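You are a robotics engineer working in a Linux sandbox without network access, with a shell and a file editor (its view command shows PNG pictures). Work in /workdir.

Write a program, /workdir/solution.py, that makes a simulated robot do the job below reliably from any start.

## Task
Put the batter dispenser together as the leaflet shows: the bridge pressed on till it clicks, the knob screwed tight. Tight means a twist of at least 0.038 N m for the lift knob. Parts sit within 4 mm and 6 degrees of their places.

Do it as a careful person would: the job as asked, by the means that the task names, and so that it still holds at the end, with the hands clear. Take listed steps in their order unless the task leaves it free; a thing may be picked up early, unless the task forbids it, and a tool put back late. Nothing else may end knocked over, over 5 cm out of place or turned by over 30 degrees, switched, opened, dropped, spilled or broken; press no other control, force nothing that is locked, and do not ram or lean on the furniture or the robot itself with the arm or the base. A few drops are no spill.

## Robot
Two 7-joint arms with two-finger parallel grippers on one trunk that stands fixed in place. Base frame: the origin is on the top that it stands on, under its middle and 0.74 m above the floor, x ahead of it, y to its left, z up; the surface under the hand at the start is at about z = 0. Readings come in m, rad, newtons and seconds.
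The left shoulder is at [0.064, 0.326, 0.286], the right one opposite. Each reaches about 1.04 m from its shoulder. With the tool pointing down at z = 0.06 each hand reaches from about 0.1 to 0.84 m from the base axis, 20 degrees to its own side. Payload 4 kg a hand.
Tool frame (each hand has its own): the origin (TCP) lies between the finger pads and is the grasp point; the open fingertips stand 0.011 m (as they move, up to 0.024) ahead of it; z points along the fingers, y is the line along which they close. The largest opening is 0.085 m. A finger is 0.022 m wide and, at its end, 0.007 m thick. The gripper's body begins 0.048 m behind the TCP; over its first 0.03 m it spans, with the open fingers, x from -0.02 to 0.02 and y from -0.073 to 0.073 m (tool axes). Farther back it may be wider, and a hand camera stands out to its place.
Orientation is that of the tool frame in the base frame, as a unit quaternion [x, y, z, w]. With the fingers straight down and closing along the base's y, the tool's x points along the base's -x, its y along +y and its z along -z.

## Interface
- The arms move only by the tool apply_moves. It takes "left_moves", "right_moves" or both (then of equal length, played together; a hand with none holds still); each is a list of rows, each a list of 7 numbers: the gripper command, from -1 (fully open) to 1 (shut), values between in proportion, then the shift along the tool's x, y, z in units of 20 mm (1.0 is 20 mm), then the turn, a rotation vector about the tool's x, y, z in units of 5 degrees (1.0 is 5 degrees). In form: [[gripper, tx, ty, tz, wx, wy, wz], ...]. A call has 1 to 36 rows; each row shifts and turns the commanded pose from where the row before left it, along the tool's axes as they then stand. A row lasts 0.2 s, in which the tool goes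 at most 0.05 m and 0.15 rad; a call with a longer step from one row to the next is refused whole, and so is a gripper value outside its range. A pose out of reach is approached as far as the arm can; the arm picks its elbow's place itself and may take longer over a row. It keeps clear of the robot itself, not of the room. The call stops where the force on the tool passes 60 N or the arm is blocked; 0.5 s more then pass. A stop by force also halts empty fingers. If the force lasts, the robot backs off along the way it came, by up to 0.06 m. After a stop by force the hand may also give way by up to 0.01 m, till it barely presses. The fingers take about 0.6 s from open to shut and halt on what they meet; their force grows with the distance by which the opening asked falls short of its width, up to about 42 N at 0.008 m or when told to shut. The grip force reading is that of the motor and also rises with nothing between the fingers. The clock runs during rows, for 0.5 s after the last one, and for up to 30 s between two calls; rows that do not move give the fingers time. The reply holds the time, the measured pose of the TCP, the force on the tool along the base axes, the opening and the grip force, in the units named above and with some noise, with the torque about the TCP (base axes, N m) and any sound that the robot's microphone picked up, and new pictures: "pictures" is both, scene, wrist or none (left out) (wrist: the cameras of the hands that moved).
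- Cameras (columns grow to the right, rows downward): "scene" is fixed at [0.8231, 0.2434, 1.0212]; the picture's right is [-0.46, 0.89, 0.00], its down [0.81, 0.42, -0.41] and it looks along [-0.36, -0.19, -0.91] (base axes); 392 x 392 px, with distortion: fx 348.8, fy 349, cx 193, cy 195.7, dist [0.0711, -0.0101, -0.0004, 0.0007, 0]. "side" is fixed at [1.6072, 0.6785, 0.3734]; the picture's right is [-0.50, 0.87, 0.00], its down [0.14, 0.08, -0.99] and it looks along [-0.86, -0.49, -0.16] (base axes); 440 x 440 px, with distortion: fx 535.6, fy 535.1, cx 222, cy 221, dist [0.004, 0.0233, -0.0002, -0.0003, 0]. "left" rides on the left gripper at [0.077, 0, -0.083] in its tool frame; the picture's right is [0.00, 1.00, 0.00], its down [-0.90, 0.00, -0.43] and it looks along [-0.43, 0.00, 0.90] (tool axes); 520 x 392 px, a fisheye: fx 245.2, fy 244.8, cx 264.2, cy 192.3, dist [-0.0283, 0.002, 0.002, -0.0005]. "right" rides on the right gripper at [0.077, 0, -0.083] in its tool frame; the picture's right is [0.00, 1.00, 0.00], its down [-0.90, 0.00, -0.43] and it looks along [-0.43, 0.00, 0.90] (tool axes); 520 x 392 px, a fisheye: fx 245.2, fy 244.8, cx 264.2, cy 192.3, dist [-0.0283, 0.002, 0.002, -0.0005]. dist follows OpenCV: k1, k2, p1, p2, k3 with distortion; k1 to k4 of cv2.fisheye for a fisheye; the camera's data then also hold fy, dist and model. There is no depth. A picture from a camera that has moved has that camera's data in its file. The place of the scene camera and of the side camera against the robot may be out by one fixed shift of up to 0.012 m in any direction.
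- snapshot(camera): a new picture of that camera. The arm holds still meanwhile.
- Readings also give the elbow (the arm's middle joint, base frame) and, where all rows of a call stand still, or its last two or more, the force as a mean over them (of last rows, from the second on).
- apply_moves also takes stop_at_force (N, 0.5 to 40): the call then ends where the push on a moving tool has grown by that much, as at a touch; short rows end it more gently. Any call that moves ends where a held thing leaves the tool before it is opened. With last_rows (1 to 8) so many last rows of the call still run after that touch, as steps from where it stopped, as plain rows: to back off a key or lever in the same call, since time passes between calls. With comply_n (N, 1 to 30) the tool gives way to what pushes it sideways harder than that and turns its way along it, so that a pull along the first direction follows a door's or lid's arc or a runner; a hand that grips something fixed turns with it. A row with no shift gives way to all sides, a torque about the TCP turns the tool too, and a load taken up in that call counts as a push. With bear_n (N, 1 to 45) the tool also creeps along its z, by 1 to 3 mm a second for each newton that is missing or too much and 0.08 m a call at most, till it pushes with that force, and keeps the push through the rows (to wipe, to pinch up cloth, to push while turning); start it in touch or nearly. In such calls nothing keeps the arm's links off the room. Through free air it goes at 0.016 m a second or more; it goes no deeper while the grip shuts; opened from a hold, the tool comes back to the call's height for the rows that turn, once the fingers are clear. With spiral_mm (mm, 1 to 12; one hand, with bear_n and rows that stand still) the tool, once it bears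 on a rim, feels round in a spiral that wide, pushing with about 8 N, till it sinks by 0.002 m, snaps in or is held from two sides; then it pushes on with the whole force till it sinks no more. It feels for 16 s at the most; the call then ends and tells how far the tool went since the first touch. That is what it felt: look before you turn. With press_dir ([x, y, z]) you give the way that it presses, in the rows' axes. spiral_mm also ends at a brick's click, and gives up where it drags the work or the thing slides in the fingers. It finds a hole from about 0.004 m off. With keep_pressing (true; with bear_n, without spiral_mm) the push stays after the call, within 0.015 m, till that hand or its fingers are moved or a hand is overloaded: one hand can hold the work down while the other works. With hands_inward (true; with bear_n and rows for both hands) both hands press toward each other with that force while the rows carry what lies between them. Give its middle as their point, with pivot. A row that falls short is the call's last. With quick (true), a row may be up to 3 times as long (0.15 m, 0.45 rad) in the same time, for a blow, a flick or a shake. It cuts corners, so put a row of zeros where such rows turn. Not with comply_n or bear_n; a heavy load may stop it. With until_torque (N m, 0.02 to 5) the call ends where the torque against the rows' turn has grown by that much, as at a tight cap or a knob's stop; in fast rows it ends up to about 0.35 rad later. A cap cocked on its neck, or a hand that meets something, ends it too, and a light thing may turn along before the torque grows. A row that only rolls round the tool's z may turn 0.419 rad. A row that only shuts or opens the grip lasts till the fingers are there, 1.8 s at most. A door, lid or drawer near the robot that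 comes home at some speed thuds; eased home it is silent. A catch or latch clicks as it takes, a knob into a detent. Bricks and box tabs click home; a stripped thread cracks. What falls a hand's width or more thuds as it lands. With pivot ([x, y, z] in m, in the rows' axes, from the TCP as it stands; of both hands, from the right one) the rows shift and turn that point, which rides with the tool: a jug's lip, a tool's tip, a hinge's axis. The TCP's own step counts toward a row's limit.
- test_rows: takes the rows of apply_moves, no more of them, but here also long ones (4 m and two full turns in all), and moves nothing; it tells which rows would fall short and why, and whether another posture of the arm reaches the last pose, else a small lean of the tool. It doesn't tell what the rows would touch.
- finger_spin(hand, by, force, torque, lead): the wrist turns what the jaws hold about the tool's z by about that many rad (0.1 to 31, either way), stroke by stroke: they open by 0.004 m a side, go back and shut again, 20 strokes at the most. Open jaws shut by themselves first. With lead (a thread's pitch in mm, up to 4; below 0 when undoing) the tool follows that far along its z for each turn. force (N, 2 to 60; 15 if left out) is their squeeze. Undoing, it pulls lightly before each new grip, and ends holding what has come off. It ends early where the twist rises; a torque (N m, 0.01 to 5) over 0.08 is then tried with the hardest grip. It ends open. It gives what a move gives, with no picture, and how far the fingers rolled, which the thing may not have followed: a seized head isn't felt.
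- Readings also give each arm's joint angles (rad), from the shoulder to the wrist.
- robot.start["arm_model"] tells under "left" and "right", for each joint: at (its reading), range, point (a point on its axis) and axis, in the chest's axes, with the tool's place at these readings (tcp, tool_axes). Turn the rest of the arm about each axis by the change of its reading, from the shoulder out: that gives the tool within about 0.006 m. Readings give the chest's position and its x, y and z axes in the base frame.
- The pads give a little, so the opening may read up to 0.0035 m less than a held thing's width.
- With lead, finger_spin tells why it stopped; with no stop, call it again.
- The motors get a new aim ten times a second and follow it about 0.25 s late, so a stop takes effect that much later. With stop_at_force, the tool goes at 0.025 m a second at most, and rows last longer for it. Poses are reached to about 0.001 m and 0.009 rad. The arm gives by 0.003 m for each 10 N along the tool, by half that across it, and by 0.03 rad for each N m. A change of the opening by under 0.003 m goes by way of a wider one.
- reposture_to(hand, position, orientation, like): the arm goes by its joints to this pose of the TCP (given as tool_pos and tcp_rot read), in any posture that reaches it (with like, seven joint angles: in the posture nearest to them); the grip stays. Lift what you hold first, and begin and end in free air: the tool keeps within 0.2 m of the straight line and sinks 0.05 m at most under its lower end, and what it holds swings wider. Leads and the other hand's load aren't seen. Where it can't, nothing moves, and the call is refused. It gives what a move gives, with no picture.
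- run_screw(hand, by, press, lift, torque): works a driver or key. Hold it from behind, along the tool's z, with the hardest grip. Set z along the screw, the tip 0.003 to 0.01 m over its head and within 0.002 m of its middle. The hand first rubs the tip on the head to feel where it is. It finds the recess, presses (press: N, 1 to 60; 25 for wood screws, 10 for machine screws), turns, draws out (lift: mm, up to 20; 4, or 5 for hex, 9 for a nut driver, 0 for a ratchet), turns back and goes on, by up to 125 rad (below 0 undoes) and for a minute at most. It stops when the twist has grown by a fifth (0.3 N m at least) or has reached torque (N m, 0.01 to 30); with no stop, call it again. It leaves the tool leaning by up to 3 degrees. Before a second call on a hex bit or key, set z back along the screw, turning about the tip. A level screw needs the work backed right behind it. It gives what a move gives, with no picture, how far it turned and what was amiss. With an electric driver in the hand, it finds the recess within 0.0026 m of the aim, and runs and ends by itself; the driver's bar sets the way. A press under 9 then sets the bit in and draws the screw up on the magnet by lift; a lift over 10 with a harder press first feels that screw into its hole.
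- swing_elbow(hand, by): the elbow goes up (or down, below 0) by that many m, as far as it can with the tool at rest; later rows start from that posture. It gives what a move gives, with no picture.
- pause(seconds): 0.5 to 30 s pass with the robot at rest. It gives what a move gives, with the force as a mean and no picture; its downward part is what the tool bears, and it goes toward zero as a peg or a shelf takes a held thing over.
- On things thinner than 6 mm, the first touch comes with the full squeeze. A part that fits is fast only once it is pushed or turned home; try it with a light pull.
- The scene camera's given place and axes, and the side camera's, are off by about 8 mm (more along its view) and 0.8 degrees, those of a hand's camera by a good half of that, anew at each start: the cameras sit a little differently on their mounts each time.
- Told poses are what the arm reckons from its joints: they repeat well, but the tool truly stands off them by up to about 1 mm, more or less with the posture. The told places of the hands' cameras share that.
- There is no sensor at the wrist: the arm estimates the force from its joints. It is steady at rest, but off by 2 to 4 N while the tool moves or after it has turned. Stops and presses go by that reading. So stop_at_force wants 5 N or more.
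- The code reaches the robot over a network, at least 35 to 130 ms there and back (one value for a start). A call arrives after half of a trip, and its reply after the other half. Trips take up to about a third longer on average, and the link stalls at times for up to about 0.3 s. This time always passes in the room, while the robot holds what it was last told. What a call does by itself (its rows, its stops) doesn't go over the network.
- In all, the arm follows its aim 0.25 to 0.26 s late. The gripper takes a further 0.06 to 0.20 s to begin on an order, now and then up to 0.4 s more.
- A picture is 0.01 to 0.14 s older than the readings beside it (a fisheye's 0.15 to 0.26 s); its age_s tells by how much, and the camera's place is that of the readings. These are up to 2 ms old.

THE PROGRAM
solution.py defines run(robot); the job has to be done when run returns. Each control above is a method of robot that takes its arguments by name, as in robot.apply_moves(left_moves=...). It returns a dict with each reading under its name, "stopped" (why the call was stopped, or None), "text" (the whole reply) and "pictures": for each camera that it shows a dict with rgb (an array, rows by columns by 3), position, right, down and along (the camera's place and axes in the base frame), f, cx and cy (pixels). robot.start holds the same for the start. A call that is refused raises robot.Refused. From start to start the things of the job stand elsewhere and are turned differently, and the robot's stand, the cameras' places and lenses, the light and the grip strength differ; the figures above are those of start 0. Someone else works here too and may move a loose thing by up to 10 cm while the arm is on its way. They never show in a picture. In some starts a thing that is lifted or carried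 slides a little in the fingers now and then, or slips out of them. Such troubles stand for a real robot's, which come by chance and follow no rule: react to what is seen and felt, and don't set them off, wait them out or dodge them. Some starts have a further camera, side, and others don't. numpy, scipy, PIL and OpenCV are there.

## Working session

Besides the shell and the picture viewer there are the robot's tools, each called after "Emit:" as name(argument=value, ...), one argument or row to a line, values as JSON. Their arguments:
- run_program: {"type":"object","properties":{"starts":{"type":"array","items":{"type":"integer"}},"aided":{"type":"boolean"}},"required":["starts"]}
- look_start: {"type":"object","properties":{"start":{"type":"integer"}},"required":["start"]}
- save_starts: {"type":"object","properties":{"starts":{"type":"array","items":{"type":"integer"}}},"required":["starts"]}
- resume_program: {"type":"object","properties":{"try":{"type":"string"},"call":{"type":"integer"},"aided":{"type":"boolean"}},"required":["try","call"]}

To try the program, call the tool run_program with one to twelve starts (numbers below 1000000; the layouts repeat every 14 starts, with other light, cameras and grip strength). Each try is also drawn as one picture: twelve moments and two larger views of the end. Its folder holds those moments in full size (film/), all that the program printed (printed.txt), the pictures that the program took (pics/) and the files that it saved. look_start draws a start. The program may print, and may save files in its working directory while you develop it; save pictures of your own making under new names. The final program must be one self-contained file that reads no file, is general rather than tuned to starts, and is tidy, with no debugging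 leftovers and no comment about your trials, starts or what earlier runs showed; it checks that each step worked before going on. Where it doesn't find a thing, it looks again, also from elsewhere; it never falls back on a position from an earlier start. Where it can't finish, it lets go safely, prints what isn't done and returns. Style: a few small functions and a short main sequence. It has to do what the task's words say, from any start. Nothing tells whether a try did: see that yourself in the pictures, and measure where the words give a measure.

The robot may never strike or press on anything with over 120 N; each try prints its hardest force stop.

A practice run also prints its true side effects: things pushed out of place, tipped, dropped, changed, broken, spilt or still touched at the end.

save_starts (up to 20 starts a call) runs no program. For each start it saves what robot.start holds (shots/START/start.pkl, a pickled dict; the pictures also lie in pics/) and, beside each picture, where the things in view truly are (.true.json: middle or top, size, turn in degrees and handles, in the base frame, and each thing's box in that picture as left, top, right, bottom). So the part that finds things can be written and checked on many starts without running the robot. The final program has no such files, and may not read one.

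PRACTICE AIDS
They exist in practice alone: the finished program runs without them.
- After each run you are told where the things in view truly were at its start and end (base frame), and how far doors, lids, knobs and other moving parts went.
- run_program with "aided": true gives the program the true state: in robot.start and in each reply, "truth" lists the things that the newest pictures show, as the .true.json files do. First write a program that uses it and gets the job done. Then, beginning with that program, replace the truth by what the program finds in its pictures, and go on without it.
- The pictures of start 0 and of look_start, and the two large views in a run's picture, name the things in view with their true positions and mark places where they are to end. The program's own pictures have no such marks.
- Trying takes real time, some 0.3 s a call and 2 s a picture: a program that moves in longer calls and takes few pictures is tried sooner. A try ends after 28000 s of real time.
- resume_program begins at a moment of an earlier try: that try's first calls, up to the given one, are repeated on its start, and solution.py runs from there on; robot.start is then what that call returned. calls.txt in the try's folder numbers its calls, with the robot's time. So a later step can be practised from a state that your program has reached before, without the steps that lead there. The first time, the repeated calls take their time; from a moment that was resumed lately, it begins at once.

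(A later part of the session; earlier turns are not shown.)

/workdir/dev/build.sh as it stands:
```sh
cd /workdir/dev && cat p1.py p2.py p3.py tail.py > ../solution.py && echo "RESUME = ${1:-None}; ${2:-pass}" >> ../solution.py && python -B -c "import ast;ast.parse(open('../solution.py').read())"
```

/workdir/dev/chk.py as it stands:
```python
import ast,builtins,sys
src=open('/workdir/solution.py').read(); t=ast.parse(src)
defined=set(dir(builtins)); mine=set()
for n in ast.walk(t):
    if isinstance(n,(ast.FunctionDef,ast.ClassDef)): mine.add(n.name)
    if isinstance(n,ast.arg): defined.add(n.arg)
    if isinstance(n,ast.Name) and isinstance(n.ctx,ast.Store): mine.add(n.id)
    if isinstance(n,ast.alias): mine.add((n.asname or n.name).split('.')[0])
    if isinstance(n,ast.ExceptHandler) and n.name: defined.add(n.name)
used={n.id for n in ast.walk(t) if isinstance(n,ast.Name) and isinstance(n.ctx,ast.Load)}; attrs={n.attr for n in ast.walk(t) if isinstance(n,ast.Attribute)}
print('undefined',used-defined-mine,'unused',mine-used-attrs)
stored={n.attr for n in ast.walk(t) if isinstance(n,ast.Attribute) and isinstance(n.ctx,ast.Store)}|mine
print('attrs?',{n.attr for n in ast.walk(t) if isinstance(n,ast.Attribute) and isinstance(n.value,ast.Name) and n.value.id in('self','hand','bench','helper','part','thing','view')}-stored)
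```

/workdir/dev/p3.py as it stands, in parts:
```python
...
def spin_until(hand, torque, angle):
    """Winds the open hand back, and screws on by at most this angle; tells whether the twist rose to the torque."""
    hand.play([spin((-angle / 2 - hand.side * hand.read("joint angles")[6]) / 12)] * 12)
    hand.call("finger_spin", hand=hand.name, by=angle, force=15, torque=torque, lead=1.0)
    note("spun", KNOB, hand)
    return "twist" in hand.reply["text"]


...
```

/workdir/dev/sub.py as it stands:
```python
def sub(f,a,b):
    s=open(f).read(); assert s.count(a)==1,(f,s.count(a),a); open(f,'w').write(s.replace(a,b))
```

View /tmp/m1.png

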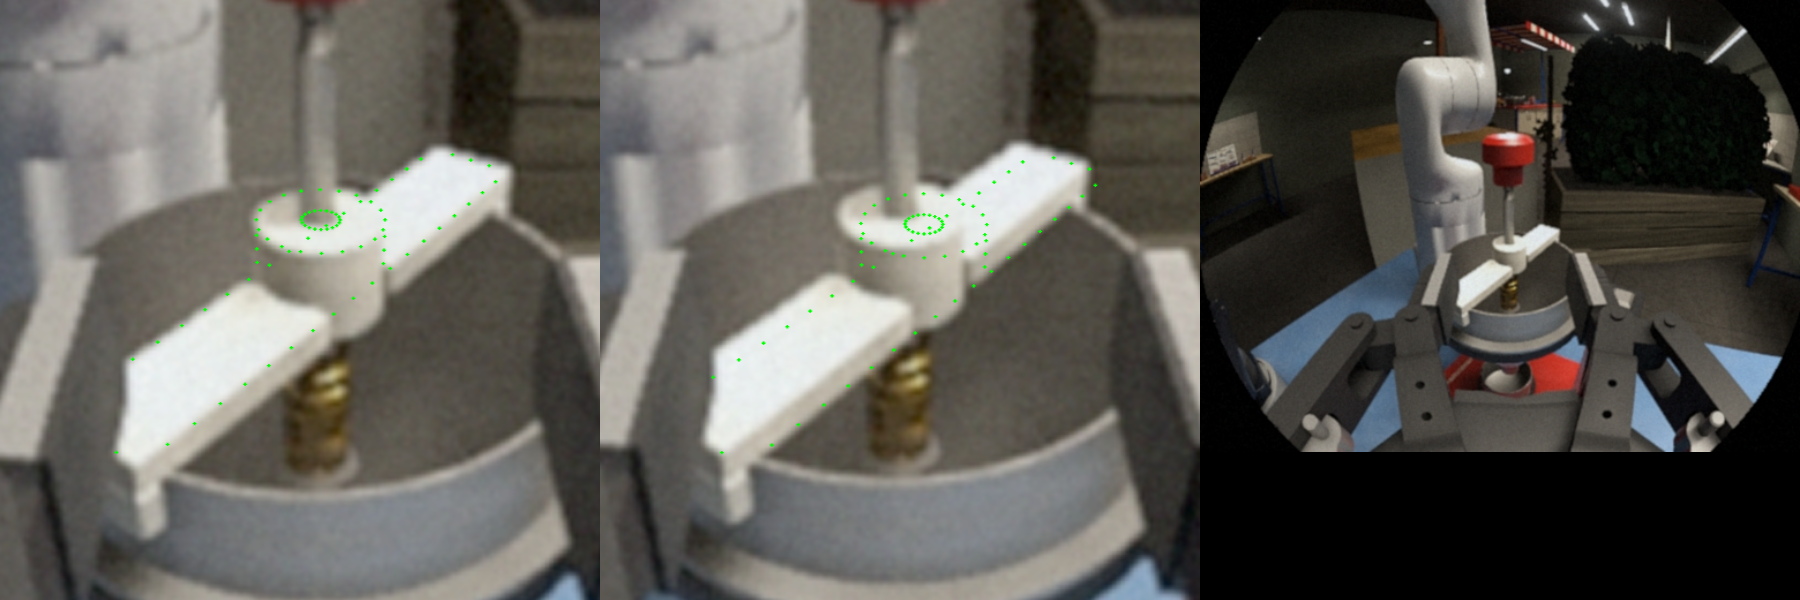

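```bash
cd /workdir/dev; python - <<'E'
from sub import sub
sub('p3.py','''[6]) / 12)] * 12)''','''[6]) / 24)] * 24)''')
E
sh build.sh; python chk.py
```

```text
undefined set() unused {'_', '__getattr__', '__init__'}
attrs? set()
```

Emit:
run_program(
  starts=[43,44,46,49,50,51,52,53,54,55],
  aided=true,
)

```text
start 43: the program ran to its end; ended at 1024 s after 415 calls; force stops 0; side effects: none; picture: runs/033_start43/film.png
truly, at the start (base frame, m): dispenser stand middle [0.263, 0.077, 0.089], turned -84.0 degrees; drip cup middle [0.401, 0.022, 0.015], turned 10.0 degrees; hoop bracket middle [0.221, 0.264, 0.017], turned -72.0 degrees; batter hopper middle [0.254, 0.456, 0.069], turned -105.0 degrees; valve rod middle [0.268, -0.212, 0.096], turned -114.0 degrees; valve spring middle [0.251, -0.25, 0.045], turned -114.0 degrees; guide bridge middle [0.117, 0.02, 0.014], turned -61.0 degrees; lift knob middle [0.234, -0.288, 0.04], turned -114.0 degrees; leaflet middle [0.587, 0.073, 0.133], turned -88.0 degrees; draining pot middle [0.254, 0.456, 0.052], turned -105.0 degrees; parts block middle [0.251, -0.25, 0.023], turned -114.0 degrees
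truly, at the end (base frame, m): dispenser stand middle [0.263, 0.077, 0.089], turned -84.0 degrees; drip cup middle [0.248, 0.076, 0.027], turned 45.0 degrees; hoop bracket middle [0.265, 0.078, 0.156], turned -84.0 degrees; batter hopper middle [0.249, 0.075, 0.113], turned 171.0 degrees; valve rod middle [0.248, 0.075, 0.145], turned -107.0 degrees; guide bridge middle [0.248, 0.075, 0.177], turned -83.0 degrees; lift knob middle [0.246, 0.075, 0.239], turned -107.0 degrees

start 44: the program ran to its end; ended at 1824 s after 887 calls; force stops 0; side effects: none; picture: runs/033_start44/film.png
truly, at the start (base frame, m): dispenser stand middle [0.213, 0.133, 0.089], turned -159.0 degrees; drip cup middle [0.396, 0.11, 0.015], turned -114.0 degrees; hoop bracket middle [0.44, -0.066, 0.017], turned -65.0 degrees; batter hopper middle [0.829, -0.074, 0.069], turned -153.0 degrees; valve rod middle [0.174, -0.097, 0.096], turned -170.0 degrees; valve spring middle [0.133, -0.105, 0.045], turned -170.0 degrees; guide bridge middle [0.551, 0.132, 0.014], turned 51.0 degrees; lift knob middle [0.091, -0.112, 0.04], turned -170.0 degrees; leaflet middle [0.597, -0.281, 0.133], turned -177.0 degrees; parts block middle [0.133, -0.105, 0.023], turned -170.0 degrees
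truly, at the end (base frame, m): dispenser stand middle [0.213, 0.133, 0.089], turned -159.0 degrees; drip cup middle [0.208, 0.147, 0.027], turned -92.0 degrees; hoop bracket middle [0.214, 0.131, 0.156], turned -159.0 degrees; batter hopper middle [0.208, 0.147, 0.113], turned -56.0 degrees; valve rod middle [0.208, 0.148, 0.145], turned -51.0 degrees; guide bridge middle [0.207, 0.148, 0.177], turned 22.0 degrees; lift knob middle [0.207, 0.149, 0.245], turned -158.0 degrees
Trying again: the hoop slipped out.
Trying again: the hoop slipped out.
Trying again: the rod does not go in.
Trying again: the rod does not go in.
Trying again: the rod slipped out.
Trying again: the fingers missed the rod.
Trying again: the knob does not sit in its place.
Trying again: the knob is not where it was.
Trying again: the knob was not found.
Trying again: the knob is not where it was.
Trying again: the left arm found no way.
Trying again: the left arm found no way.
Trying again: the left arm found no way.
Trying again: the knob is not where it was.
Trying again: the left arm found no way.
Trying again: the fingers missed the knob.
Not done: too many tries failed. Not mounted: knob.

start 46: the program ran to its end; ended at 1046 s after 433 calls; force stops 0; side effects: none; picture: runs/033_start46/film.png
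truly, at the start (base frame, m): dispenser stand middle [0.289, 0.02, 0.089], turned -66.0 degrees; drip cup middle [0.141, -0.178, 0.015], turned -8.0 degrees; hoop bracket middle [0.343, 0.283, 0.017], turned 95.0 degrees; batter hopper middle [0.317, 0.512, 0.069], turned -68.0 degrees; valve rod middle [0.356, -0.239, 0.096], turned -60.0 degrees; valve spring middle [0.377, -0.276, 0.045], turned -60.0 degrees; guide bridge middle [0.431, -0.08, 0.014], turned -94.0 degrees; lift knob middle [0.398, -0.312, 0.04], turned -60.0 degrees; leaflet middle [0.61, 0.187, 0.133], turned -94.0 degrees; parts block middle [0.377, -0.276, 0.023], turned -60.0 degrees
truly, at the end (base frame, m): dispenser stand middle [0.289, 0.02, 0.089], turned -66.0 degrees; hoop bracket middle [0.291, 0.022, 0.156], turned -66.0 degrees; batter hopper middle [0.275, 0.015, 0.113], turned -164.0 degrees; valve rod middle [0.274, 0.015, 0.145], turned -46.0 degrees; valve spring middle [0.273, 0.014, 0.153], turned -42.0 degrees; guide bridge middle [0.274, 0.014, 0.177], turned -66.0 degrees; lift knob middle [0.272, 0.014, 0.239], turned 1.0 degrees

start 49: the program ran to its end; ended at 1034 s after 426 calls; force stops 0; side effects: none; picture: runs/033_start49/film.png
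truly, at the start (base frame, m): dispenser stand middle [0.177, 0.027, 0.089], turned 86.0 degrees; drip cup middle [0.354, 0.062, 0.015], turned -29.0 degrees; hoop bracket middle [0.264, 0.251, 0.017], turned 31.0 degrees; batter hopper middle [0.196, 0.507, 0.069], turned -74.0 degrees; valve rod middle [0.316, -0.207, 0.096], turned -57.0 degrees; valve spring middle [0.339, -0.242, 0.045], turned -57.0 degrees; guide bridge middle [0.2, -0.146, 0.014], turned -114.0 degrees; lift knob middle [0.362, -0.277, 0.04], turned -57.0 degrees; leaflet middle [0.568, 0.158, 0.133], turned -91.0 degrees; parts block middle [0.339, -0.242, 0.023], turned -57.0 degrees
truly, at the end (base frame, m): dispenser stand middle [0.177, 0.027, 0.089], turned 86.0 degrees; drip cup middle [0.192, 0.026, 0.027], turned -34.0 degrees; hoop bracket middle [0.174, 0.027, 0.156], turned 86.0 degrees; batter hopper middle [0.19, 0.027, 0.113], turned 158.0 degrees; valve rod middle [0.191, 0.027, 0.145], turned -60.0 degrees; valve spring middle [0.191, 0.027, 0.153], turned -53.0 degrees; guide bridge middle [0.191, 0.026, 0.177], turned -95.0 degrees; lift knob middle [0.192, 0.027, 0.239], turned -58.0 degrees
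Trying again: the right arm found no way.

start 50: the program ran to its end; ended at 1045 s after 432 calls; force stops 0; side effects: none; picture: runs/033_start50/film.png
truly, at the start (base frame, m): dispenser stand middle [0.246, 0.008, 0.089], turned -55.0 degrees; drip cup middle [0.438, -0.302, 0.015], turned 43.0 degrees; hoop bracket middle [0.356, 0.288, 0.017], turned 66.0 degrees; batter hopper middle [0.424, 0.46, 0.069], turned -92.0 degrees; valve rod middle [0.289, -0.18, 0.096], turned -61.0 degrees; valve spring middle [0.31, -0.217, 0.045], turned -61.0 degrees; guide bridge middle [0.423, 0.116, 0.014], turned 89.0 degrees; lift knob middle [0.33, -0.253, 0.04], turned -61.0 degrees; draining pot middle [0.424, 0.46, 0.052], turned -92.0 degrees; leaflet middle [0.584, -0.017, 0.133], turned -93.0 degrees; parts block middle [0.31, -0.217, 0.023], turned -61.0 degrees
truly, at the end (base frame, m): dispenser stand middle [0.246, 0.008, 0.089], turned -55.0 degrees; drip cup middle [0.234, 0.0, 0.027], turned -148.0 degrees; hoop bracket middle [0.248, 0.01, 0.156], turned -55.0 degrees; batter hopper middle [0.233, -0.001, 0.113], turned -176.0 degrees; valve rod middle [0.232, -0.001, 0.145], turned -45.0 degrees; valve spring middle [0.233, -0.001, 0.153], turned -41.0 degrees; guide bridge middle [0.232, -0.001, 0.177], turned 125.0 degrees; lift knob middle [0.231, -0.002, 0.239], turned -44.0 degrees

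start 51: the program ran to its end; ended at 1028 s after 419 calls; force stops 0; side effects: none; picture: runs/033_start51/film.png
truly, at the start (base frame, m): dispenser stand middle [0.172, -0.012, 0.089], turned -94.0 degrees; drip cup middle [0.126, -0.142, 0.015], turned -26.0 degrees; hoop bracket middle [0.024, 0.195, 0.017], turned -91.0 degrees; batter hopper middle [0.299, 0.218, 0.06], turned -15.0 degrees; valve rod middle [0.167, -0.337, 0.096], turned -71.0 degrees; valve spring middle [0.181, -0.377, 0.045], turned -71.0 degrees; guide bridge middle [0.294, -0.172, 0.014], turned 101.0 degrees; lift knob middle [0.195, -0.417, 0.04], turned -71.0 degrees; leaflet middle [0.482, -0.084, 0.133], turned -95.0 degrees; parts block middle [0.181, -0.377, 0.023], turned -71.0 degrees
truly, at the end (base frame, m): dispenser stand middle [0.172, -0.012, 0.089], turned -94.0 degrees; drip cup middle [0.157, -0.011, 0.027], turned -89.0 degrees; hoop bracket middle [0.175, -0.012, 0.156], turned -94.0 degrees; batter hopper middle [0.156, -0.011, 0.113], turned -3.0 degrees; valve rod middle [0.155, -0.011, 0.145], turned -61.0 degrees; valve spring middle [0.154, -0.01, 0.153], turned -46.0 degrees; guide bridge middle [0.155, -0.011, 0.177], turned 87.0 degrees; lift knob middle [0.154, -0.011, 0.239], turned -70.0 degrees

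start 52: the program ran to its end; ended at 1038 s after 413 calls; force stops 0; side effects: none; picture: runs/033_start52/film.png
truly, at the start (base frame, m): dispenser stand middle [0.441, -0.079, 0.089], turned 118.0 degrees; drip cup middle [0.147, 0.038, 0.015], turned 144.0 degrees; hoop bracket middle [0.63, 0.17, 0.017], turned -131.0 degrees; batter hopper middle [0.915, 0.005, 0.069], turned -174.0 degrees; valve rod middle [0.203, -0.141, 0.096], turned -170.0 degrees; valve spring middle [0.161, -0.149, 0.045], turned -170.0 degrees; guide bridge middle [0.36, 0.175, 0.014], turned 15.0 degrees; lift knob middle [0.12, -0.156, 0.04], turned -170.0 degrees; leaflet middle [0.486, -0.318, 0.133], turned 180.0 degrees; parts block middle [0.161, -0.149, 0.023], turned -170.0 degrees
truly, at the end (base frame, m): dispenser stand middle [0.441, -0.079, 0.089], turned 118.0 degrees; drip cup middle [0.455, -0.072, 0.027], turned 66.0 degrees; hoop bracket middle [0.439, -0.081, 0.156], turned 118.0 degrees; batter hopper middle [0.453, -0.073, 0.113], turned 123.0 degrees; valve rod middle [0.454, -0.072, 0.145], turned -148.0 degrees; valve spring middle [0.453, -0.072, 0.153], turned -147.0 degrees; guide bridge middle [0.454, -0.072, 0.177], turned -64.0 degrees; lift knob middle [0.455, -0.071, 0.239], turned -144.0 degrees

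start 53: the program ran to its end; ended at 1157 s after 475 calls; force stops 0; side effects: none; picture: runs/033_start53/film.png
truly, at the start (base frame, m): dispenser stand middle [0.504, 0.098, 0.089], turned -3.0 degrees; drip cup middle [0.372, 0.182, 0.015], turned -67.0 degrees; hoop bracket middle [0.728, 0.054, 0.017], turned 90.0 degrees; batter hopper middle [0.906, -0.095, 0.069], turned -153.0 degrees; valve rod middle [0.298, -0.146, 0.096], turned 172.0 degrees; valve spring middle [0.256, -0.14, 0.045], turned 172.0 degrees; guide bridge middle [0.33, -0.018, 0.014], turned 56.0 degrees; lift knob middle [0.215, -0.135, 0.04], turned 172.0 degrees; leaflet middle [0.442, -0.315, 0.133], turned -176.0 degrees; parts block middle [0.257, -0.14, 0.023], turned 172.0 degrees
truly, at the end (base frame, m): dispenser stand middle [0.504, 0.098, 0.089], turned -3.0 degrees; drip cup middle [0.503, 0.084, 0.027], turned -167.0 degrees; hoop bracket middle [0.504, 0.101, 0.156], turned -3.0 degrees; batter hopper middle [0.503, 0.084, 0.113], turned -100.0 degrees; valve rod middle [0.504, 0.083, 0.145], turned -163.0 degrees; valve spring middle [0.503, 0.083, 0.153], turned -151.0 degrees; guide bridge middle [0.503, 0.083, 0.177], turned -5.0 degrees; lift knob middle [0.503, 0.081, 0.239], turned -144.0 degrees
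Trying again: the stand is not where it was.
Trying again: the stand is not where it was.

start 54: the program ran to its end; ended at 1118 s after 445 calls; force stops 0; side effects: none; picture: runs/033_start54/film.png
truly, at the start (base frame, m): dispenser stand middle [0.22, 0.225, 0.089], turned -93.0 degrees; drip cup middle [0.495, -0.122, 0.015], turned -38.0 degrees; hoop bracket middle [0.69, 0.136, 0.017], turned -147.0 degrees; batter hopper middle [0.733, -0.126, 0.06], turned 7.0 degrees; valve rod middle [0.314, -0.055, 0.096], turned 152.0 degrees; valve spring middle [0.277, -0.035, 0.045], turned 152.0 degrees; guide bridge middle [0.445, 0.051, 0.014], turned -155.0 degrees; lift knob middle [0.24, -0.016, 0.04], turned 152.0 degrees; parts block middle [0.277, -0.035, 0.023], turned 152.0 degrees; leaflet middle [0.51, -0.305, 0.133], turned -179.0 degrees
truly, at the end (base frame, m): dispenser stand middle [0.22, 0.225, 0.089], turned -93.0 degrees; drip cup middle [0.205, 0.226, 0.027], turned 170.0 degrees; hoop bracket middle [0.222, 0.226, 0.156], turned -93.0 degrees; batter hopper middle [0.206, 0.226, 0.113], turned 66.0 degrees; valve rod middle [0.205, 0.227, 0.145], turned 164.0 degrees; valve spring middle [0.206, 0.227, 0.153], turned 168.0 degrees; guide bridge middle [0.205, 0.226, 0.177], turned -92.0 degrees; lift knob middle [0.204, 0.227, 0.239], turned 151.0 degrees

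start 55: the program ran to its end; ended at 1463 s after 635 calls; force stops 0; side effects: none; picture: runs/033_start55/film.png
truly, at the start (base frame, m): dispenser stand middle [0.474, 0.011, 0.089], turned 136.0 degrees; drip cup middle [0.297, 0.132, 0.015], turned -70.0 degrees; hoop bracket middle [0.693, 0.057, 0.017], turned 100.0 degrees; batter hopper middle [0.74, -0.109, 0.06], turned -27.0 degrees; valve rod middle [0.308, -0.03, 0.096], turned -173.0 degrees; valve spring middle [0.266, -0.035, 0.045], turned -173.0 degrees; guide bridge middle [0.552, -0.142, 0.014], turned -5.0 degrees; lift knob middle [0.225, -0.04, 0.04], turned -173.0 degrees; leaflet middle [0.514, -0.319, 0.133], turned 177.0 degrees; parts block middle [0.266, -0.035, 0.023], turned -173.0 degrees
truly, at the end (base frame, m): dispenser stand middle [0.474, 0.011, 0.089], turned 136.0 degrees; drip cup middle [0.484, 0.022, 0.027], turned 140.0 degrees; hoop bracket middle [0.472, 0.009, 0.156], turned 136.0 degrees; batter hopper middle [0.484, 0.021, 0.113], turned 3.0 degrees; valve rod middle [0.485, 0.022, 0.145], turned -177.0 degrees; valve spring middle [0.485, 0.023, 0.153], turned 166.0 degrees; guide bridge middle [0.485, 0.022, 0.177], turned -45.0 degrees; lift knob middle [0.486, 0.023, 0.239], turned 173.0 degrees
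Trying again: the cup is not where it was.
Trying again: the stand is not where it was.
Trying again: the stand is not where it was.
Trying again: the stand is not where it was.
Trying again: the stand is not where it was.
Trying again: the hoop does not go in.
Trying again: the hoop does not go in.
```

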